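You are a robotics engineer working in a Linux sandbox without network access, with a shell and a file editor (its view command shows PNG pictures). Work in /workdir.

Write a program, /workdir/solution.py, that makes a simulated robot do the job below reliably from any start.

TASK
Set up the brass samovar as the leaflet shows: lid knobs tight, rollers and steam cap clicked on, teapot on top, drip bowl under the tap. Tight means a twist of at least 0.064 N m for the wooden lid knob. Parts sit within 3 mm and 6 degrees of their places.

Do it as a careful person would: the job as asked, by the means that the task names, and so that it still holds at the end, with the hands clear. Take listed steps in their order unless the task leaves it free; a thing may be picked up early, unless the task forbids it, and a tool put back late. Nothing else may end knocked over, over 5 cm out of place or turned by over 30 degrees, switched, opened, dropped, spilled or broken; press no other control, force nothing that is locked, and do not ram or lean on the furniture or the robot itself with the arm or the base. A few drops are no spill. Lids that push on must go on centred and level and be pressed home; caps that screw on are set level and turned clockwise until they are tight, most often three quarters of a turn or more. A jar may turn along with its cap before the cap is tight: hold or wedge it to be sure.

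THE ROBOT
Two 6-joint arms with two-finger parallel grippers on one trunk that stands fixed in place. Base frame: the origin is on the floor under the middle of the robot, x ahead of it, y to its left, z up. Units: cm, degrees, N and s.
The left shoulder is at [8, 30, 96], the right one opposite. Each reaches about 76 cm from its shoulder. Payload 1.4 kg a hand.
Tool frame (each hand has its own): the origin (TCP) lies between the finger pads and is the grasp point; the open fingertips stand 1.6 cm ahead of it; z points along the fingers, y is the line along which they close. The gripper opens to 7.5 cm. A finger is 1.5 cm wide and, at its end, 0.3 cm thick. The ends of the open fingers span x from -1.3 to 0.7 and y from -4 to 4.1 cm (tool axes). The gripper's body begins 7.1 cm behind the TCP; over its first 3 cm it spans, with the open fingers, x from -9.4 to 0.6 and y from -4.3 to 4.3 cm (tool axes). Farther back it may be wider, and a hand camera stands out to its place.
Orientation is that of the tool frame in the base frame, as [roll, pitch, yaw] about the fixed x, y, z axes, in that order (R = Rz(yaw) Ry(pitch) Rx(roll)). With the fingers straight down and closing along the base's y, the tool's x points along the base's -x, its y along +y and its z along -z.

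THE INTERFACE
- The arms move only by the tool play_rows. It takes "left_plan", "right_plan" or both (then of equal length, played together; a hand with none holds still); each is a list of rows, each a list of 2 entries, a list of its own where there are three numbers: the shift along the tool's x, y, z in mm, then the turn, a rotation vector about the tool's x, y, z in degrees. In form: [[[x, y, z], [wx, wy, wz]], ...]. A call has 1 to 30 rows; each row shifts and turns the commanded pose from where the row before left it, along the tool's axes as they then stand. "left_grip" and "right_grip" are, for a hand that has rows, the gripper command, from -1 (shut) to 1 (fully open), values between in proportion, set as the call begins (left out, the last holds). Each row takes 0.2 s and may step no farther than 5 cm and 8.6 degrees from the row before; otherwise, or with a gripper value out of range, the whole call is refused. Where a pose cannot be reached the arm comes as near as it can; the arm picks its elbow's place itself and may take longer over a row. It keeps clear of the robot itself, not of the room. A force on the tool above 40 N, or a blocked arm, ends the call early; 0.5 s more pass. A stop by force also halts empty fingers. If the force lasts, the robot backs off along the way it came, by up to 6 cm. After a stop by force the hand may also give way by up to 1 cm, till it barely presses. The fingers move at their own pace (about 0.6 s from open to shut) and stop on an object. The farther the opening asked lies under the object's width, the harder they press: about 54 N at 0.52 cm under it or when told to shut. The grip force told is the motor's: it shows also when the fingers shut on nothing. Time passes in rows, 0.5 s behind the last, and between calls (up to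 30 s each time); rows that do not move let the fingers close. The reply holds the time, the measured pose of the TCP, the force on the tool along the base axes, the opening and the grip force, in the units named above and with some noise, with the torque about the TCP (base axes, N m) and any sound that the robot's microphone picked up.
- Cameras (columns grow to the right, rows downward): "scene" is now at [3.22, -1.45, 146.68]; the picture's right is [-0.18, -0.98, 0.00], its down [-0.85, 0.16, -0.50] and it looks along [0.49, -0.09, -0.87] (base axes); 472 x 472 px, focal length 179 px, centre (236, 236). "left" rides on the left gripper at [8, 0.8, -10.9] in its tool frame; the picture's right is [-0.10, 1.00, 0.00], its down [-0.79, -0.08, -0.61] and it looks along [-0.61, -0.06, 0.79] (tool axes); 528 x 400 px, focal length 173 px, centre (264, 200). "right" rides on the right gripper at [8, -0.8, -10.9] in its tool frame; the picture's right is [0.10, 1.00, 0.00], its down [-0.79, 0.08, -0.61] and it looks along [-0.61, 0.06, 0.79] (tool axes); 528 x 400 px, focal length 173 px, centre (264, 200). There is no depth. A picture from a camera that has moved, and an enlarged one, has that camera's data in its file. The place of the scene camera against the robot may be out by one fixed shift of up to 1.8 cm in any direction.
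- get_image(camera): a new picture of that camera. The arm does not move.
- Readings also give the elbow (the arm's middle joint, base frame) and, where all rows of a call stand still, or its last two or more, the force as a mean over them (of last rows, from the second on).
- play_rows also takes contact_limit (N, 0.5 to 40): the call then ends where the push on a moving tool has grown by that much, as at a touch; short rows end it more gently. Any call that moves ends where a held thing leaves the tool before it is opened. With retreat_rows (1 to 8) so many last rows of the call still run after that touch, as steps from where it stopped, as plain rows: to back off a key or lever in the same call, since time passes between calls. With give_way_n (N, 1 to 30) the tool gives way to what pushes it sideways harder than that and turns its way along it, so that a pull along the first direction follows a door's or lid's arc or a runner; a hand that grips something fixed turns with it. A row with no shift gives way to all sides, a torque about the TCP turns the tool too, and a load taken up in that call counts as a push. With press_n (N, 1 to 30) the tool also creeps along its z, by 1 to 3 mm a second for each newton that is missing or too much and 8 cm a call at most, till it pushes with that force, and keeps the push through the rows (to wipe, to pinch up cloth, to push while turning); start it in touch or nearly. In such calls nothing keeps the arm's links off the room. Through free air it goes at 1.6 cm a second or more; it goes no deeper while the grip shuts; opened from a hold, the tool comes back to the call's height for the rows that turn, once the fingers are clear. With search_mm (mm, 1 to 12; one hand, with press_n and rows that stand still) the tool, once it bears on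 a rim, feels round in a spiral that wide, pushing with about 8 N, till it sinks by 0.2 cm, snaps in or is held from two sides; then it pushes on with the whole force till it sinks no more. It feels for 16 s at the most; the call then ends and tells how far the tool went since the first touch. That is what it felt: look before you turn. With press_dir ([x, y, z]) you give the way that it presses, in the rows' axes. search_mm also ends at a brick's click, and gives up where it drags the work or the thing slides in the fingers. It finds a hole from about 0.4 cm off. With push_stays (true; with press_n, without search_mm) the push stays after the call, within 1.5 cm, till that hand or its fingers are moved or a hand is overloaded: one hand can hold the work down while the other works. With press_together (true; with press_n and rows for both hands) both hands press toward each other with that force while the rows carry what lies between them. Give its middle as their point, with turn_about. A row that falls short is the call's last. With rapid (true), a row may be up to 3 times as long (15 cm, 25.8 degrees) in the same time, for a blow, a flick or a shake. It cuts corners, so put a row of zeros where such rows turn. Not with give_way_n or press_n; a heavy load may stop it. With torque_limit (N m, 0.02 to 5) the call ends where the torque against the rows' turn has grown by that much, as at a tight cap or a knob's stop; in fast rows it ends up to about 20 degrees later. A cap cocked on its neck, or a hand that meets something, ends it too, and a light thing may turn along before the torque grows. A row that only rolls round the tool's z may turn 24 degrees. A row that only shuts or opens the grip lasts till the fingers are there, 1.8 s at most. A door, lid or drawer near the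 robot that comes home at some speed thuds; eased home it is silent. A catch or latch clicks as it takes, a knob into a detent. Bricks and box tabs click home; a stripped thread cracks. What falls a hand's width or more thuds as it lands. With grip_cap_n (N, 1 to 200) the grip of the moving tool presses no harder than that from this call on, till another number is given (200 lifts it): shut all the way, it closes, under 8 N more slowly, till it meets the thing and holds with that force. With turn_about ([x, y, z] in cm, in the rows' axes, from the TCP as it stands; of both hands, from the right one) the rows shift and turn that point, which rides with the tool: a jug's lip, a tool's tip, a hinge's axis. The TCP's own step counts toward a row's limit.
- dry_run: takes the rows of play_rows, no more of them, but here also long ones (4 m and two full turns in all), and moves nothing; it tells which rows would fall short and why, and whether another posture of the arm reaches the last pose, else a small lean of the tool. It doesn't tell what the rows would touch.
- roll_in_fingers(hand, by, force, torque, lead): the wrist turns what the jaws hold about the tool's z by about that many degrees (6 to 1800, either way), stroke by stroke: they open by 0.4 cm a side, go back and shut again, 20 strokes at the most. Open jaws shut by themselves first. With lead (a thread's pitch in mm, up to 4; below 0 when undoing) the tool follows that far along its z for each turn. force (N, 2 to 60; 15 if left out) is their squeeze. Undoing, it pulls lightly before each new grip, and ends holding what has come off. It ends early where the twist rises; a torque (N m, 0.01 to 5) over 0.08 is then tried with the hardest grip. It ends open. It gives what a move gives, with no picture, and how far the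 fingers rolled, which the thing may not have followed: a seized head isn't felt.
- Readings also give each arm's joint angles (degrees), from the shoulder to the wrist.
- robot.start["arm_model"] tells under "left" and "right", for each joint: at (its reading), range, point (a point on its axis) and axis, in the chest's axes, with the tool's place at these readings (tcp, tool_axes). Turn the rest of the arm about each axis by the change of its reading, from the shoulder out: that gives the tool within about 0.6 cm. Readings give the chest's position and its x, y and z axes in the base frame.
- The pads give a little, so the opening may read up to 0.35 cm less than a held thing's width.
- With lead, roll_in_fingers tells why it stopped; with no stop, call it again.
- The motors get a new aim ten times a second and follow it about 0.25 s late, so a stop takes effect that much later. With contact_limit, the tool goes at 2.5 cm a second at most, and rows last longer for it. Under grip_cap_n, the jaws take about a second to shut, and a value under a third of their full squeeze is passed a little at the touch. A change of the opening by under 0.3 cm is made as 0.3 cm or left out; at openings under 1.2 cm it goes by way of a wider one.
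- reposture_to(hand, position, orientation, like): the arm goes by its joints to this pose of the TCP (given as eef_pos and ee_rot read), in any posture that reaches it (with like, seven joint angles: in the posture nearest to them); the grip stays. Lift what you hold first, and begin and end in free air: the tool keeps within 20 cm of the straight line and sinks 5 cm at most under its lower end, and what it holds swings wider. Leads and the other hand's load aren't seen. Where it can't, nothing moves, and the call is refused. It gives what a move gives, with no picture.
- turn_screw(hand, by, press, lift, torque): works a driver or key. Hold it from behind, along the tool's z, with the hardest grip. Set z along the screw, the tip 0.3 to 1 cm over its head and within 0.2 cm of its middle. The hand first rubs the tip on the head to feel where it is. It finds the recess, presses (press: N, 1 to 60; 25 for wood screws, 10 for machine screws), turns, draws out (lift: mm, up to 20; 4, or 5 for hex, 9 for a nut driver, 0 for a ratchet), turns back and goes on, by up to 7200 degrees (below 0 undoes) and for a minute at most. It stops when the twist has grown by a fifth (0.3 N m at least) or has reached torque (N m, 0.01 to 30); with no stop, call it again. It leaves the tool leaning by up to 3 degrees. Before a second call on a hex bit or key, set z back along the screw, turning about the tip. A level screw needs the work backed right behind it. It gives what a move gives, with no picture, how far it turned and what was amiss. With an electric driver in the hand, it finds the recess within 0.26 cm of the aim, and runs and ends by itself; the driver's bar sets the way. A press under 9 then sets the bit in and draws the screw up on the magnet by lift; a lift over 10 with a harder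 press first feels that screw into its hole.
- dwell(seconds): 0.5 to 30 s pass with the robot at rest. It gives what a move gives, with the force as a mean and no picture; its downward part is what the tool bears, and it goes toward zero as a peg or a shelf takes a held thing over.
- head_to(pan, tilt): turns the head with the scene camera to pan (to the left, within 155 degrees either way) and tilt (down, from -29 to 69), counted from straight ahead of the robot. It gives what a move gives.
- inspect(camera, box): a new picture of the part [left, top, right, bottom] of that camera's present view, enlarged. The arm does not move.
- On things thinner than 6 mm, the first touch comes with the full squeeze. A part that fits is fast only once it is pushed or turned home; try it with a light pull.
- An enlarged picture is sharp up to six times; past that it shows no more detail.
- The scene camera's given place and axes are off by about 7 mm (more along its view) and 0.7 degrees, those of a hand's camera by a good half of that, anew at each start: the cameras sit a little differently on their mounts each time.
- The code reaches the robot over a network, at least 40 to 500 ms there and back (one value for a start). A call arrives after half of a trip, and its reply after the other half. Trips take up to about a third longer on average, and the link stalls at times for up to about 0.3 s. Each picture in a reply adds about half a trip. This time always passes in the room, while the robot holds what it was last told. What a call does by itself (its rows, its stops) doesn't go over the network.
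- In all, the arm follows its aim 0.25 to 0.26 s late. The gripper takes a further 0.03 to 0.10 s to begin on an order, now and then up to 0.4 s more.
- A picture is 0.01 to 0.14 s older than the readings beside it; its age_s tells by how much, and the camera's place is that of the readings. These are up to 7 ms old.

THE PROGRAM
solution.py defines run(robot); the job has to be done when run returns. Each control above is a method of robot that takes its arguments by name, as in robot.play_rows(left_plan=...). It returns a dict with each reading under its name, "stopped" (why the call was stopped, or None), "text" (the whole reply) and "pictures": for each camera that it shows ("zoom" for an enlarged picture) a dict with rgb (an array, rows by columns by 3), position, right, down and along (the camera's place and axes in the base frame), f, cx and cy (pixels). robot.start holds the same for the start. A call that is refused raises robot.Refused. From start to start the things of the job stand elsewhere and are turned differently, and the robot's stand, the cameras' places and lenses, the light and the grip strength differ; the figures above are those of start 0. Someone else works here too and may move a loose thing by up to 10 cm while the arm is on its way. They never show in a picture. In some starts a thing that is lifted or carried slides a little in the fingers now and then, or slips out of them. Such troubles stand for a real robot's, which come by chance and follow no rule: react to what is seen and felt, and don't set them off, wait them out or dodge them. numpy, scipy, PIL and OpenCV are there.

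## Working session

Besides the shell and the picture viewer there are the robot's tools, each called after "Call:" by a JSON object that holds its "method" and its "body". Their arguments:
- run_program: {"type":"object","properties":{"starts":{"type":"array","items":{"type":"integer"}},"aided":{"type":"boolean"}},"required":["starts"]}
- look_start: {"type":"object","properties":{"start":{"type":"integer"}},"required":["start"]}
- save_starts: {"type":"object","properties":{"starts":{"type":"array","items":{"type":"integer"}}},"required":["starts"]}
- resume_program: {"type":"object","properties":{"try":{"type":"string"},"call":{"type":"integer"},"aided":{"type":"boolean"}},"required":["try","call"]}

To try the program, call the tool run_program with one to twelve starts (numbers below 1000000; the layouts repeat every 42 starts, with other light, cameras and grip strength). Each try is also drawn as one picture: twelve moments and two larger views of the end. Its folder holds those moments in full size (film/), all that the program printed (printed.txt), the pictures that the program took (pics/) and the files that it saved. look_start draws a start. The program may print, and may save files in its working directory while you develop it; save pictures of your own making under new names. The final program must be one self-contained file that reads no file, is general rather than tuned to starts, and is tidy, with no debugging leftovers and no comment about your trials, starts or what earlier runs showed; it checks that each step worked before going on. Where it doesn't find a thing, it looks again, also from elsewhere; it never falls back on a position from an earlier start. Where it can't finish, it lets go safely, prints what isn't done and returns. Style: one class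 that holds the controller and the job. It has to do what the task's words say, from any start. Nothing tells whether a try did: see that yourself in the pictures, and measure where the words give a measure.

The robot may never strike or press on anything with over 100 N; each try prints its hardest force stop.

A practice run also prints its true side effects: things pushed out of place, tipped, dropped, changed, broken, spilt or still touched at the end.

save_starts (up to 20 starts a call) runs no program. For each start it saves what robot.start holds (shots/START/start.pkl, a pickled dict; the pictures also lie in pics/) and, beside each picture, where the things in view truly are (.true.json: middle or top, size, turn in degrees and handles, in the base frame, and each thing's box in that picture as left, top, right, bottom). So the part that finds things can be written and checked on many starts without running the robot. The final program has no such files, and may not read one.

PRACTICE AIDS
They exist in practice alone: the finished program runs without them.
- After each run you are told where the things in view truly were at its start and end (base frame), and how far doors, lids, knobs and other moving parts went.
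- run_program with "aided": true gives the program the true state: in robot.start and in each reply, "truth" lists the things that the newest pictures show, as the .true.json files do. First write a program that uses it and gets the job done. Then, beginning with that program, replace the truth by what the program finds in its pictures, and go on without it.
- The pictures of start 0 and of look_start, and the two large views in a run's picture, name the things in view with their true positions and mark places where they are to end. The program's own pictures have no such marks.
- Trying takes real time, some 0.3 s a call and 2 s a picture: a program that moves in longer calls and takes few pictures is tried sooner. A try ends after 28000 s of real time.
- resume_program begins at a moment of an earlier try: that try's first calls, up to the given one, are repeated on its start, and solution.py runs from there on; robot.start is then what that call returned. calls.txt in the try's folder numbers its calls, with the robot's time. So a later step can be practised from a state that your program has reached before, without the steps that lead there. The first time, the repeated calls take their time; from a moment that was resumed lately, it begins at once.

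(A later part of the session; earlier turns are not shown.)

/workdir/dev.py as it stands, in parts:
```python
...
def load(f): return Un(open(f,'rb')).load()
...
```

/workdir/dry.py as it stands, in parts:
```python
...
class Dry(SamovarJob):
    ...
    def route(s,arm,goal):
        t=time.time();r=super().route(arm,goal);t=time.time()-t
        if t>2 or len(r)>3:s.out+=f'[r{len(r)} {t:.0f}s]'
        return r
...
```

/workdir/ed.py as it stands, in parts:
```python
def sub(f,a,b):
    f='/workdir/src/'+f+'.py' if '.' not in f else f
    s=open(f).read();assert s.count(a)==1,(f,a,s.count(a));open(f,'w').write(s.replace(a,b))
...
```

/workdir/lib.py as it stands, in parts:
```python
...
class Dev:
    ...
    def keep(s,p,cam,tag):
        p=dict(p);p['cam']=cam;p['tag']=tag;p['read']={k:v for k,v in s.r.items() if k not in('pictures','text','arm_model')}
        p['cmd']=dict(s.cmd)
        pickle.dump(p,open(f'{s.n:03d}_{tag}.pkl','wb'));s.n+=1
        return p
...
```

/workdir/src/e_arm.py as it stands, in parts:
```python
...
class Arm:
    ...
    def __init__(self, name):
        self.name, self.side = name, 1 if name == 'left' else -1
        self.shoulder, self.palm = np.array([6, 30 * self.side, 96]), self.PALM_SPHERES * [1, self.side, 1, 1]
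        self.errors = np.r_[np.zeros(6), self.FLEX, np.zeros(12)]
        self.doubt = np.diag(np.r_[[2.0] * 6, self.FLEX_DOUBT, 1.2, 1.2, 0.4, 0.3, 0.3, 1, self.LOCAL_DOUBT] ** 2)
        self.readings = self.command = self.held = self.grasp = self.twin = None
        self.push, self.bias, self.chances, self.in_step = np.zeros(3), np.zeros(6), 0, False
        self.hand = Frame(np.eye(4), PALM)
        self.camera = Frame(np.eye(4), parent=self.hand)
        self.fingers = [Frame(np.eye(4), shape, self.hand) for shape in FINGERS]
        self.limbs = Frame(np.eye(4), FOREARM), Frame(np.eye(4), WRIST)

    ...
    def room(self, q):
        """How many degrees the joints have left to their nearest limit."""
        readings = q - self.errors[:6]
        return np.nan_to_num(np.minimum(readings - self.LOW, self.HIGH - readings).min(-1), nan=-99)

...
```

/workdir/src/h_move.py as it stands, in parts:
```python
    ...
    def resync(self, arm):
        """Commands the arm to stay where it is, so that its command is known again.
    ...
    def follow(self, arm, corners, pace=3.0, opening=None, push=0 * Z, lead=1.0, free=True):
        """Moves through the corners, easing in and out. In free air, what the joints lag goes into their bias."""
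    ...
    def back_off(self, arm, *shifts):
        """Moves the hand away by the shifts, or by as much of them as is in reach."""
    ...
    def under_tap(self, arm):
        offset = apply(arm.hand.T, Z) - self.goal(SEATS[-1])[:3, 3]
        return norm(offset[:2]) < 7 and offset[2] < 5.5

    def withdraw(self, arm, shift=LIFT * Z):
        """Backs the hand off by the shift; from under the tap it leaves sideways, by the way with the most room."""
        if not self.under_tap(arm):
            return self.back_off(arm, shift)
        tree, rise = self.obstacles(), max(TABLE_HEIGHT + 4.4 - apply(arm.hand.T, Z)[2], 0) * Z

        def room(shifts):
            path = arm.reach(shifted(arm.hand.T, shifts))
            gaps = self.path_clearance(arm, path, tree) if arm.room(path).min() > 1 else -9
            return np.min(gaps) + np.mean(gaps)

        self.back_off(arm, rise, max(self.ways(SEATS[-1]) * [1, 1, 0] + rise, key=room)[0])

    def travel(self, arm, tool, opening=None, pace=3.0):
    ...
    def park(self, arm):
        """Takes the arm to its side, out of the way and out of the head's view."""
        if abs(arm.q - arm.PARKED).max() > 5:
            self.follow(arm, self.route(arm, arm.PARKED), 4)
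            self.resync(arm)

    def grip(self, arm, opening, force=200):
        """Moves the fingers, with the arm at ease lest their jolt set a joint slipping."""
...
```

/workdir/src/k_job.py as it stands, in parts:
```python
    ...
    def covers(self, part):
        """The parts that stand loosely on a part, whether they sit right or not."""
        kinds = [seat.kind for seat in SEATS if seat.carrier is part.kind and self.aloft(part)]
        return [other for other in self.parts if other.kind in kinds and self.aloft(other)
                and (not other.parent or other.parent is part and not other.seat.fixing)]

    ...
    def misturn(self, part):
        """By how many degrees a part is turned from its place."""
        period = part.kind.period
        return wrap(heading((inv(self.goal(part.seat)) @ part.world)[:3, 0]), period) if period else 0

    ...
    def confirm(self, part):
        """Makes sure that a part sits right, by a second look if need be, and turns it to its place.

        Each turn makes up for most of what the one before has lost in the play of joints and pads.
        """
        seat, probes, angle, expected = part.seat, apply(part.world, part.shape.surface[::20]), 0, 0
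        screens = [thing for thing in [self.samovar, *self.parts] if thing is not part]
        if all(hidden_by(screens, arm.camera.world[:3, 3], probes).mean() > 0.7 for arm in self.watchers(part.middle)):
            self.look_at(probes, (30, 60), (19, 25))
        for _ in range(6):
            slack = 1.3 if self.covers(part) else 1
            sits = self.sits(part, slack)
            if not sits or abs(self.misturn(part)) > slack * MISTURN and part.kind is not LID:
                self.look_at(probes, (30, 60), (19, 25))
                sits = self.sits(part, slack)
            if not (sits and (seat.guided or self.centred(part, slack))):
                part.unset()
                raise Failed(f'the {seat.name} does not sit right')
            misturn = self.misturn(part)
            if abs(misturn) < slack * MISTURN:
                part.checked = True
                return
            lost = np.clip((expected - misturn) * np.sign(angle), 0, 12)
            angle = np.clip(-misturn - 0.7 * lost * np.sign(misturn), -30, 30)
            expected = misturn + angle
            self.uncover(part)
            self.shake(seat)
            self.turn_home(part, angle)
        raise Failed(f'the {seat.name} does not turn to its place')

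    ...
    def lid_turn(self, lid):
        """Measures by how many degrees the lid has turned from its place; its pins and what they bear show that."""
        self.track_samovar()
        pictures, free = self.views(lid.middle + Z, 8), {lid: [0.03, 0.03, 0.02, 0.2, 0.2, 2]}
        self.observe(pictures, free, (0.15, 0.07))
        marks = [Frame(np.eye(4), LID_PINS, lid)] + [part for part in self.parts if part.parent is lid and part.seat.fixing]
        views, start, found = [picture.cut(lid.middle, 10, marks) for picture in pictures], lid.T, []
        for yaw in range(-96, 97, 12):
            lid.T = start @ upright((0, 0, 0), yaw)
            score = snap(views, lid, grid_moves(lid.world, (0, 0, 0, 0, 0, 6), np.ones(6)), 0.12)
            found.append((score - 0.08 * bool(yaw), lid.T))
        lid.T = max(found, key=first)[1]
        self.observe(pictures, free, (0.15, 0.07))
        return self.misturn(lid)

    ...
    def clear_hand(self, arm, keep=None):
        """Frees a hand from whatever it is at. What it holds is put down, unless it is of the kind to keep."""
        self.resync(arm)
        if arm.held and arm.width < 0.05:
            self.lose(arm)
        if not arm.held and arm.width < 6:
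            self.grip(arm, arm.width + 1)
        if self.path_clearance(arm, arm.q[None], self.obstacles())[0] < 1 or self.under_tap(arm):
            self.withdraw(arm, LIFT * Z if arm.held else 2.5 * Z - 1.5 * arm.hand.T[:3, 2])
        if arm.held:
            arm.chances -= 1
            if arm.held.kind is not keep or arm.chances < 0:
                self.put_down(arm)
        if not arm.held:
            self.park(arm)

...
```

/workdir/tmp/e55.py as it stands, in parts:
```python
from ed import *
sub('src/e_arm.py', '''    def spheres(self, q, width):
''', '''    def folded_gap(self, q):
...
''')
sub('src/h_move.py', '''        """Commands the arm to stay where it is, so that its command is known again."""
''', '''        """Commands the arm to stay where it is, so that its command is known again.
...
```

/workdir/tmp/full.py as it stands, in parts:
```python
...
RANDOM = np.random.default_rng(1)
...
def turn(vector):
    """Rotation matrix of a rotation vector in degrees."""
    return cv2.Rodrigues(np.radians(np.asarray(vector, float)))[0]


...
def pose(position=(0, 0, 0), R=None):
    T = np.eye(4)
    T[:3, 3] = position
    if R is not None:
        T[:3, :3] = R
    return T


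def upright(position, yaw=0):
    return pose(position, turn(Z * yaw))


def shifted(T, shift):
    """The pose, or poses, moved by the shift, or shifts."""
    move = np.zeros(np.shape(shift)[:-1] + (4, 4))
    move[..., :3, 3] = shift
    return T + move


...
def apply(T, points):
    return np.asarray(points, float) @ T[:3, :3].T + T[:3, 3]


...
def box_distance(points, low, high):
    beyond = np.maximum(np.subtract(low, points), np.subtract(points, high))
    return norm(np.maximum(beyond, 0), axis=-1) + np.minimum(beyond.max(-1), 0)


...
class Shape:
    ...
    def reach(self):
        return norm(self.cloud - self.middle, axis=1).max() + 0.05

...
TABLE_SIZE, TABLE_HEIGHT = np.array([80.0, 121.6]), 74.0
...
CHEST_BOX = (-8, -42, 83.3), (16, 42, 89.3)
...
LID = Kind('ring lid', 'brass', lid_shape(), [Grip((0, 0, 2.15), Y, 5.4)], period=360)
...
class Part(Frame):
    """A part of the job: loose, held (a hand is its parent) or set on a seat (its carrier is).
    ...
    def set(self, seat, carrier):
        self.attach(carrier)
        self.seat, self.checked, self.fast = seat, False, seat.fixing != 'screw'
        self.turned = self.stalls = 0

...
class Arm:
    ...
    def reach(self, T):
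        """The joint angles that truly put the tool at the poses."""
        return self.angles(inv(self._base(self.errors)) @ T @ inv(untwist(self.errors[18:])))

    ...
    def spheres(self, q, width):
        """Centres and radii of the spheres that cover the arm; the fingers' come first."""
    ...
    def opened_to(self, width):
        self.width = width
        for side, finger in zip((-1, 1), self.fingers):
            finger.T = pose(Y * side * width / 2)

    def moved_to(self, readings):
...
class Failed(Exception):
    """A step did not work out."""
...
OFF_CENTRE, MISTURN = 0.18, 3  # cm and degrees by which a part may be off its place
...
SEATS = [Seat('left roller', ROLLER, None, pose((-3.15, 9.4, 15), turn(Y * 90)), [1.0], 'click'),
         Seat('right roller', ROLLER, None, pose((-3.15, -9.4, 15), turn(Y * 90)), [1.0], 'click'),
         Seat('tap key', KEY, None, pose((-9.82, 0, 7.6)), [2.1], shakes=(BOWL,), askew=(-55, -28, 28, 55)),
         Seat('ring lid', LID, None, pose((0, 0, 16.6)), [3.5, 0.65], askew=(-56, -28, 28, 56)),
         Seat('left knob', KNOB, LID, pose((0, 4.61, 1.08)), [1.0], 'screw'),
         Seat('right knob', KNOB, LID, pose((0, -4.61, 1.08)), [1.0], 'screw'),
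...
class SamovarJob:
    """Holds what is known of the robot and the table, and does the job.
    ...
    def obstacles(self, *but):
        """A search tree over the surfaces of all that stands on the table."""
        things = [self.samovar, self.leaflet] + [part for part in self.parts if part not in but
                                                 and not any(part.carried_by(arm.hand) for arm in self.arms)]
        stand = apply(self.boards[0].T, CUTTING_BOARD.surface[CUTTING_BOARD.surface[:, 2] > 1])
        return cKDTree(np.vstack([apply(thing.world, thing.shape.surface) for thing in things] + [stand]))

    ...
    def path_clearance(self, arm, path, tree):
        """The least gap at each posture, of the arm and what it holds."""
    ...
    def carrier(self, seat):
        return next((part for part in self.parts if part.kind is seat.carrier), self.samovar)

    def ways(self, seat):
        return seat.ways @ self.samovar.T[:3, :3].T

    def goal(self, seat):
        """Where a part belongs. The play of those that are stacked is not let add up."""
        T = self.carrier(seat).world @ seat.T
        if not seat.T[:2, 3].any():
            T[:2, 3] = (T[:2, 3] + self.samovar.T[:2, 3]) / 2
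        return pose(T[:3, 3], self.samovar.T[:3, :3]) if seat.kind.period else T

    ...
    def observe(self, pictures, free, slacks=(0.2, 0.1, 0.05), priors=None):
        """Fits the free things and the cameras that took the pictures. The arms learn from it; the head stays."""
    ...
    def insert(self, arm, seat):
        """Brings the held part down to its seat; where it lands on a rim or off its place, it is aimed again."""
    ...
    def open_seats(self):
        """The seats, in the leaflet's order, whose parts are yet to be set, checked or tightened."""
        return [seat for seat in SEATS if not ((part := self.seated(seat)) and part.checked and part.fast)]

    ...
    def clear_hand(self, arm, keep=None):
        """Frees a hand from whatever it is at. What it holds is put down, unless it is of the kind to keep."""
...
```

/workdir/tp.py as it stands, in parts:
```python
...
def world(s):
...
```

View /workdir/tmp/a.png

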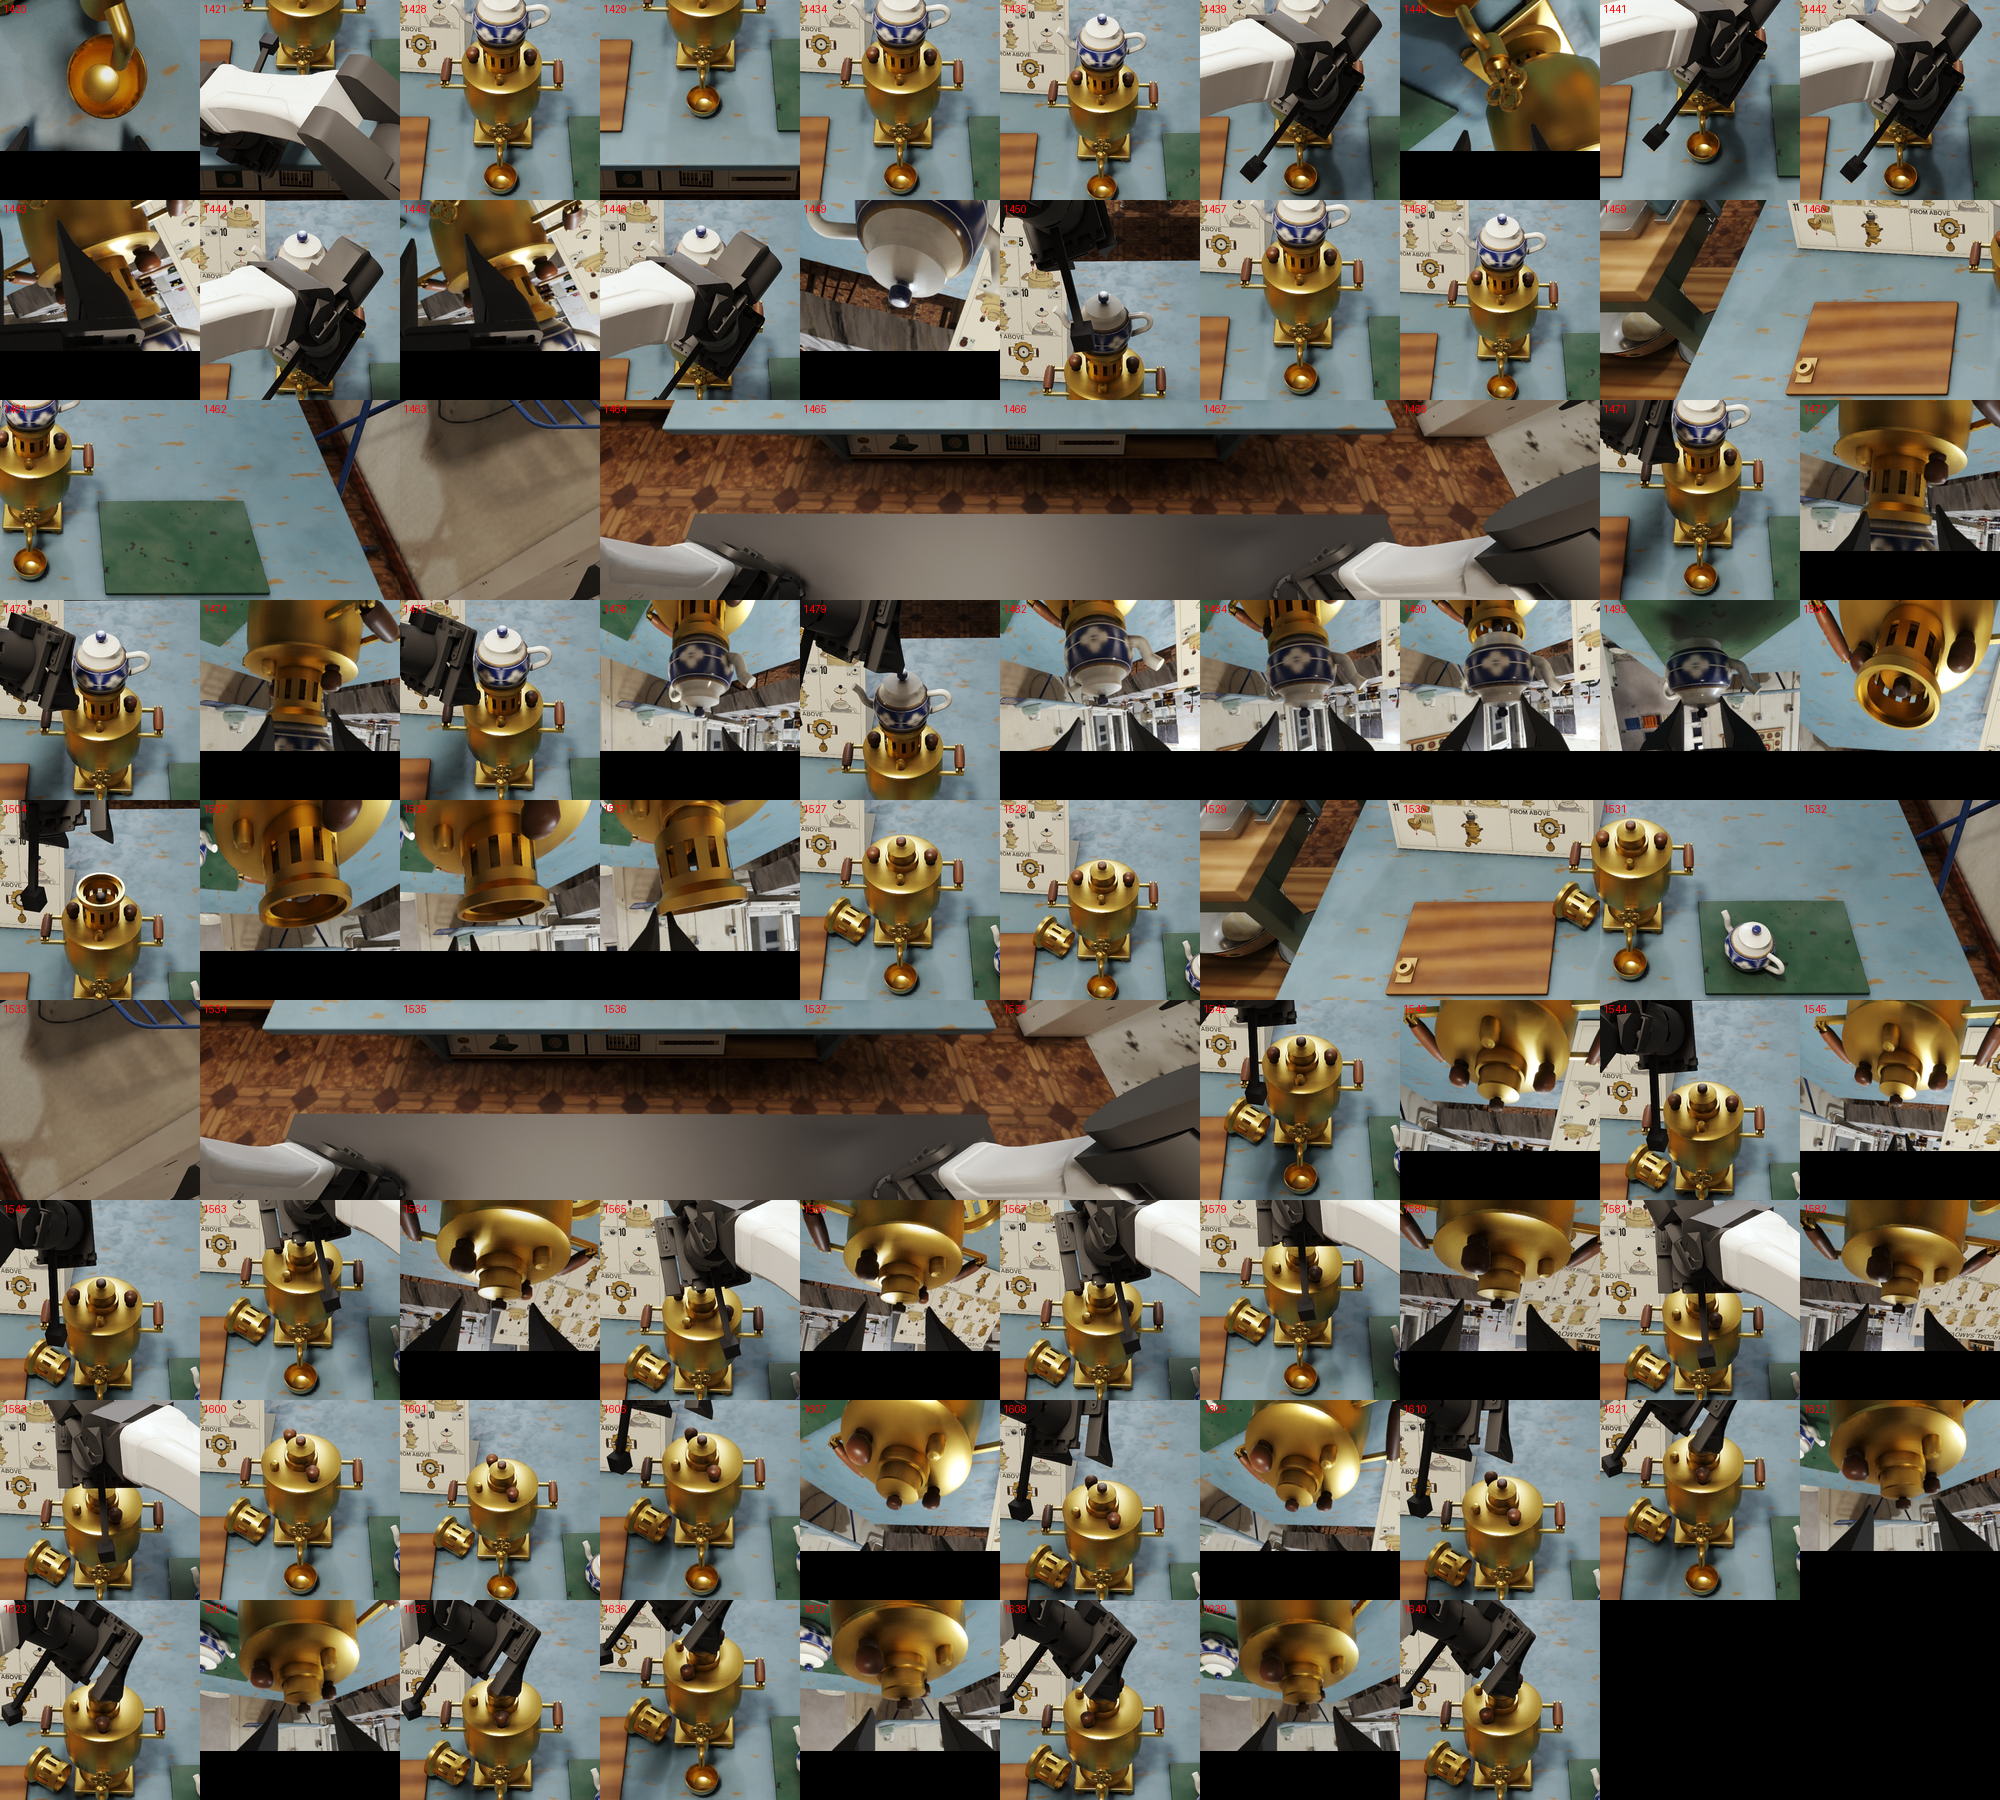

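```bash
cd /workdir; cat > e57.py <<'EOF'
from ed import *
sub('src/k_job.py', '''        """Measures by how many degrees the lid has turned from its place; its pins and what they bear show that."""
''', '''        """Measures by how many degrees the lid has turned from its place; its pins and what they bear show that.

        Wide turns come from work at the knobs, so they are not looked for once the crown stands on the lid.
        """
''')
sub('src/k_job.py', '''        self.observe(pictures, free, (0.15, 0.07))
        marks = ''', '''        self.observe(pictures, free, (0.15, 0.07))
        if self.covers(lid):
            return self.misturn(lid)
        marks = ''')
sub('src/k_job.py', '''            if not sits or abs(self.misturn(part)) > slack * MISTURN and part.kind is not LID:
''', '''            if not sits or abs(self.misturn(part)) > slack * MISTURN and (part.kind is not LID or self.covers(part)):
''')
sub('src/h_move.py', '''        """Backs the hand off by the shift; from under the tap it leaves sideways, by the way with the most room."""
''', '''        """Backs the hand off by the shift; from under the tap it leaves sideways, by the way with the most room.

        The more often the arm has balked at that, the more readily it takes another way.
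        """
''')
sub('src/h_move.py', '''            return np.min(gaps) + np.mean(gaps)

        self.back_off(arm, rise, max(self.ways(SEATS[-1]) * [1, 1, 0] + rise, key=room)[0])
''', '''            return np.min(gaps) + np.mean(gaps) + 0.4 * min(arm.balks, 5) * RANDOM.random()

        way = max(self.ways(SEATS[-1]) * [1, 1, 0] + rise, key=room)
        arm.balks += 1
        self.back_off(arm, rise, way[0])
        arm.balks = 0
''')
sub('src/e_arm.py', '''        self.push, self.bias, self.chances, self.in_step = np.zeros(3), np.zeros(6), 0, False
''', '''        self.push, self.bias, self.in_step = np.zeros(3), np.zeros(6), False
        self.chances = self.balks = 0
''')
sub('src/k_job.py', '''        """Frees a hand from whatever it is at. What it holds is put down, unless it is of the kind to keep."""
''', '''        """Frees a hand from whatever it is at. What it holds is put down, unless it is of the kind to keep.

        An empty hand that keeps balking at the straight ways from under the tap tries a planned one in turn.
        """
''')
sub('src/k_job.py', '''        if self.path_clearance(arm, arm.q[None], self.obstacles())[0] < 1 or self.under_tap(arm):
            self.withdraw(''', '''        if not arm.held and arm.balks % 3 == 2 and self.under_tap(arm):
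            arm.balks += 1
        elif self.path_clearance(arm, arm.q[None], self.obstacles())[0] < 1 or self.under_tap(arm):
            self.withdraw(''')
sub('src/h_move.py', '''            self.follow(arm, self.route(arm, arm.PARKED), 4)
            self.resync(arm)
''', '''            self.follow(arm, self.route(arm, arm.PARKED), 4)
            self.resync(arm)
            arm.balks = 0
''')
EOF
python3 e57.py; rm e57.py; python3 -c "import dv"; cat tlid.py; sed -n 1,30p tp.py; (OMP_NUM_THREADS=1 timeout 200 python3 dry.py 3 > tmp/dry57.txt 2>&1 &)
```

```text
"""tlid.py RUN... : lid_turn offline on the pictures before each checkpoint, from wrong beliefs"""
from dev import *
import glob,json,re,copy
from PIL import Image
def pics(run):
    fs=sorted((f for f in glob.glob(f'runs/{run}/pics/*.png') if not os.path.basename(f).startswith('000')),key=lambda f:int(os.path.basename(f).split('_')[0]))
    cs=[int(l.split()[0]) for l in open(f'runs/{run}/calls.txt') if l.split()[3] in('inspect','get_image')]
    assert len(fs)==len(cs),(len(fs),len(cs));return dict(zip(cs,fs))
def data(f):
    d=json.load(open(f[:-4]+'.json'));d['rgb']=np.array(Image.open(f).convert('RGB'));return d
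class R: pass
def test(a):
    run,n,fs=a;out=[]
    for mode in ('all','head'):
        res=[]
        for off in (0,9,-20,33,-47,65):
            J=object.__new__(SamovarJob);st,start=load(f'runs/{run}/ck_{n:04d}.pk');J.__dict__.update(st)
            J.robot=R();J.robot.start=start;J.track_samovar=lambda:None
            lid=J.seated(SEATS[3]);t0=J.misturn(lid);P=[]
            for f in fs:
                d=data(f);arm=min([*J.arms,None],key=lambda a:norm((a.camera if a else J.head).world[:3,3]-d['position']))
                J.enlarged=lambda *x:d
                if mode=='all' or not arm:P.append(J.picture(arm,lid.middle,8))
            J.views=lambda *x:P
            if not P: break
            lid.T=lid.T@upright((0,0,0),off);t=time.time();r=J.lid_turn(lid);t=time.time()-t
            s=''
            if off==0 and hasattr(J,'found'):
                best=max(J.found,key=first);others=[x for x,T in J.found if abs(rotvec(inv(T)@best[1])[2])>14];s=f'({best[0]:.2f}/{max(others):.2f})'
            res.append(f'{r-t0:.0f}{s}')
        out.append(f'{mode} '+' '.join(res))
    return f'{run} {n} on{sum(p.carried_by(lid) for p in J.parts)-1} p{len(fs)} '+' | '.join(out)+f' {t:.1f}s'
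if __name__=='__main__':
    jobs=[]
    for run in sys.argv[1:]:
        P=pics(run)
        for l in open(f'runs/{run}/log.txt'):
            m=re.match(r'CK (\d+) ring lid',l)
            if m:
                n=int(m[1]);fs=[]
                for k in range(n-1,0,-1):
                    if k not in P:break
                    fs.append(P[k])
                m=(len(fs)-1)//2
                jobs.append((run,n,fs[m:2*m][::-1]))
    from multiprocessing import Pool
    for r in Pool(2).imap(test,jobs):print(r,flush=True)
"""offline planner test on true layouts"""
from dv import *
def world(s):
    J=blank();tr=truth(s);g=lambda n:[t for t in tr if n in t['name']]
    t=g('charcoal')[0];J.samovar=Frame(upright((*t['centre'][:2],74),t['yaw']+90)@pose((3.4,0,0)),SAMOVAR)
    J.boards=[Frame(upright((*g(n)[0]['centre'][:2],74),g(n)[0]['yaw']),sh) for n,sh in(('cutting',CUTTING_BOARD),('green',GREEN_BOARD))]
    b=J.boards[0].T[:3,3];J.table=Frame(pose((b[0]-16,J.samovar.T[1,3],74)),TABLE);J.leaflet=Frame(pose(b+[21,5,0]),LEAFLET);J.chest=Frame(np.eye(4),CHEST);J.fixtures=[J.samovar,*J.boards,J.table,J.leaflet,J.chest]
    seen=set()
    for t in tr:
        k=NAMES.get(t['name'])
        if not k:continue
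        tilt=90 if k is ROLLER else t['tilt'] if t['tilt']>60 else 0
        c=np.array(t['centre']);c[2]=J.floor(c)
        J.parts.append(Part(k,shifted(k.resting(tilt,t['yaw']-90),c)))
    for a in J.arms:a.moved_to(np.array([-69,0,90,80,90,0.]));a.opened_to(7.5)
    return J
def desc(J,arm,T):
    return f"az{heading(T[:3,2]):4.0f} t{angle_between(T[:3,2],-Z):3.0f}"
if __name__=='__main__':
  for s in [int(a) for a in sys.argv[1:]]:
    J=world(s);print('==',s,J.samovar.T[:2,3]);t0=time.time();out=''
    for seat in SEATS:
        c=[p for p in J.parts if p.kind is seat.kind and not p.seat]
        if not c:
            p=Part(seat.kind,J.goal(seat));p.seat=seat;J.parts.append(p);out+=f' {seat.name}:-';continue
        p=c[0];out+=f' | {seat.name}:';t1=time.time()
        for leg in range(4):
            cost,arm,hold,tool,stop=J.plan(p,seat)
            out+=f" {arm.name[0].upper()}{cost:.1f}t{angle_between(tool[:3,2],-Z):.0f}"
            if stop is None or cost>1e3:break
```

```bash
cd /workdir; ls -d runs/*/log.txt | tail -5; cat > tmp/t57.py <<'EOF'
import sys;sys.path.insert(0,'/workdir')
from tp import *
import dv
# start 80: ways out from under the tap, with a robot that refuses the first choice
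J=world(3);J.samovar.T=upright((38.3,2.2,74),-6)@pose((3.4,0,0));J.parts=[]
J.boards[0].T=upright((38.5,29.5,74),0);J.boards[1].T=upright((38.5,-25.5,74),180);J.table.T=pose((22.5,2.2,74));J.leaflet.T=pose((59.5,34.5,74))
for seat in SEATS:
    p=Part(seat.kind,np.eye(4));J.parts.append(p);p.T=J.goal(seat);p.set(seat,J.carrier(seat))
arm=J.arms[1];q0=np.array([67.91,50.36,82.43,53.19,103.81,-63.29]);arm.moved_to(q0);arm.opened_to(4.0)
tree=J.obstacles();rise=max(TABLE_HEIGHT+4.4-apply(arm.hand.T,Z)[2],0)*Z
for w in J.ways(SEATS[-1])*[1,1,0]+rise:
    path=arm.reach(shifted(arm.hand.T,w));g=J.path_clearance(arm,path,tree)
    P,r=arm.spheres(path[:1],4.0);d=box_distance(P[0],*CHEST_BOX)-r
    print(w[0],'gaps',g,'score',round(g.min()+g.mean(),2),'chest',d[:90].min().round(1),d[90:110].min().round(1),d[110:].min().round(1))
J.resync=lambda a:None
J.grip=lambda a,o,force=200:a.opened_to(o)
def back_off(a,*s): print('   straight way',s[-1].round(1));raise Failed('balked')
def follow(a,corners,*x,**k): print('   planned way,',len(corners),'corners');a.moved_to(corners[-1])
J.back_off=back_off;J.follow=follow
for k in range(5):
    try: J.clear_hand(arm);print(k,'clear; balks',arm.balks,arm.q);break
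    except Failed as e: print(k,e,arm.balks)
EOF
OMP_NUM_THREADS=1 timeout 200 python3 tmp/t57.py; cat tmp/dry57.txt
```

```text
runs/049_start105/log.txt
runs/049_start49/log.txt
runs/049_start58/log.txt
runs/049_start63/log.txt
runs/051_start35/log.txt
[-4.97  0.52  1.05] gaps [-4.74 -3.85 -2.61 -1.36 -0.12] score -7.28 chest -0.3 -3.5 -0.0
[-3.89 -3.15  1.05] gaps [-4.01 -3.03 -2.06 -1.09 -0.12] score -6.07 chest 0.0 -2.8 1.0
[-3.15  3.89  1.05] gaps [-3.27 -2.48 -1.69 -0.91 -0.12] score -4.96 chest 0.6 -2.1 1.4
[-0.52 -4.97  1.05] gaps [-0.64 -0.51 -0.38 -0.25 -0.12] score -1.02 chest 3.1 0.6 3.2
[0.52 4.97 1.05] gaps [ 0.4   0.27  0.14  0.01 -0.12] score 0.02 chest 4.1 1.6 4.0
   straight way [0.5 5.  1. ]
0 balked 1
   straight way [0.5 5.  1. ]
1 balked 2
   planned way, 3 corners
2 clear; balks 0 [-66.  -8.  92.  78.  90.   0.]
```

```bash
cd /workdir; sed 's/(0,9,-20,33,-47,65)/(0,3,-4,6)/' tlid.py > tlid57.py; OMP_NUM_THREADS=1 timeout 200 python3 tlid57.py 049_start49 049_start58 049_start63 2>&1 | awk '$3!="on0" && $3!="on1" && $3!="on2"' | tail -24; rm tlid57.py; cat tmp/dry57.txt
```

```text
049_start49 909 on3 p3 all -0 -0 -0 -0 | head 0 0 0 0 0.9s
049_start49 1009 on4 p3 all 0 -0 -0 -0 | head 0 0 0 0 0.2s
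049_start49 1241 on6 p2 all 0 0 0 0 | head 0 0 0 0 0.2s
049_start49 1323 on6 p2 all 0 0 0 0 | head 0 0 0 0 0.3s
049_start58 858 on3 p3 all -0 -0 -0 -0 | head -0 -0 -0 -0 0.8s
049_start58 1023 on4 p3 all 0 0 0 0 | head 0 0 0 0 0.2s
049_start58 1299 on6 p2 all 0 0 -0 0 | head 0 0 0 0 0.2s
049_start63 1147 on3 p3 all 0 0 0 0 | head -6 -3 -10 0 0.9s
049_start63 1264 on4 p3 all -0 -0 -0 -0 | head 0 0 0 0 0.2s
049_start63 1506 on6 p2 all 0 0 0 0 | head -0 -0 -0 -0 0.3s
049_start63 1597 on6 p2 all 0 0 0 0 | head -0 -0 -0 5 0.2s
049_start63 1687 on6 p2 all 0 0 0 0 | head -0 -0 -0 -0 0.2s
```

```bash
cd /workdir; sleep 20; cat tmp/dry57.txt; pgrep -f dry.py; if [ ! -s tmp/dry57.txt ]; then pkill -f "dry.py 3"; OMP_NUM_THREADS=1 timeout 240 python3 dry.py 3; fi; diff tmp/solution_run056.py tmp/full.py
```

```text
16501
16503
16511
16512
3 [42.  0.] |0 L0.0t10>e80 |1 L3.6t5v R0.5t20>e94 |2 L1.0t23>e101 |3 L0.2t20>e73 |4 L0.1t23>e74 stl80 th |5 L0.2t23>e60 str80 th |6[r4 0s] R0.8t15>e71 |7 R0.1t23>e56 |8 R0.9t30>e75 |9 R1.2t50>e62 |10 R0.4t38>e65 |11 R0.7t22[r4 10s][noview]>e80 !!no clear way for the right arm[r4 10s] :: The left roller is in place.
The right roller is in place.
T 147s
793c793,794
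<         self.push, self.bias, self.chances, self.in_step = np.zeros(3), np.zeros(6), 0, False
---
>         self.push, self.bias, self.in_step = np.zeros(3), np.zeros(6), False
>         self.chances = self.balks = 0
1286c1287,1290
<         """Backs the hand off by the shift; from under the tap it leaves sideways, by the way with the most room."""
---
>         """Backs the hand off by the shift; from under the tap it leaves sideways, by the way with the most room.
> 
>         The more often the arm has balked at that, the more readily it takes another way.
>         """
1294c1298
<             return np.min(gaps) + np.mean(gaps)
---
>             return np.min(gaps) + np.mean(gaps) + 0.4 * min(arm.balks, 5) * RANDOM.random()
1296c1300,1303
<         self.back_off(arm, rise, max(self.ways(SEATS[-1]) * [1, 1, 0] + rise, key=room)[0])
---
>         way = max(self.ways(SEATS[-1]) * [1, 1, 0] + rise, key=room)
>         arm.balks += 1
>         self.back_off(arm, rise, way[0])
>         arm.balks = 0
1311a1319
>             arm.balks = 0
2190c2198
<             if not sits or abs(self.misturn(part)) > slack * MISTURN and part.kind is not LID:
---
>             if not sits or abs(self.misturn(part)) > slack * MISTURN and (part.kind is not LID or self.covers(part)):
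2239c2247,2250
<         """Measures by how many degrees the lid has turned from its place; its pins and what they bear show that."""
---
>         """Measures by how many degrees the lid has turned from its place; its pins and what they bear show that.
> 
>         Wide turns come from work at the knobs, so they are not looked for once the crown stands on the lid.
>         """
2242a2254,2255
>         if self.covers(lid):
>             return self.misturn(lid)
2352c2365,2368
<         """Frees a hand from whatever it is at. What it holds is put down, unless it is of the kind to keep."""
---
>         """Frees a hand from whatever it is at. What it holds is put down, unless it is of the kind to keep.
> 
>         An empty hand that keeps balking at the straight ways from under the tap tries a planned one in turn.
>         """
2358c2374,2376
<         if self.path_clearance(arm, arm.q[None], self.obstacles())[0] < 1 or self.under_tap(arm):
---
>         if not arm.held and arm.balks % 3 == 2 and self.under_tap(arm):
>             arm.balks += 1
>         elif self.path_clearance(arm, arm.q[None], self.obstacles())[0] < 1 or self.under_tap(arm):
```

```bash
cd /workdir; python3 -c "import dv"; cp tmp/full.py solution.py; mkdir -p /tmp/chk && cp solution.py /tmp/chk/ && cd /tmp/chk && python3 -c "
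import solution, pickle, glob
class Robot:
    Refused = KeyError
    start = pickle.load(open(sorted(glob.glob('/workdir/shots/*/start.pkl'))[0], 'rb'))
job = solution.SamovarJob(Robot); print('loads;', len(job.open_seats()), 'seats open;', [a.balks for a in job.arms])"; grep -nE "open\(|pickle|truth|/workdir|^import|^from" solution.py; tail -3 solution.py
```

```text
loads; 12 seats open; [0, 0]
7:import itertools
8:from collections import Counter
9:from functools import cached_property
11:import cv2
12:import numpy as np
13:from scipy.spatial import ConvexHull, cKDTree
14:from scipy.spatial.transform import Rotation

def run(robot):
    SamovarJob(robot).run()
```

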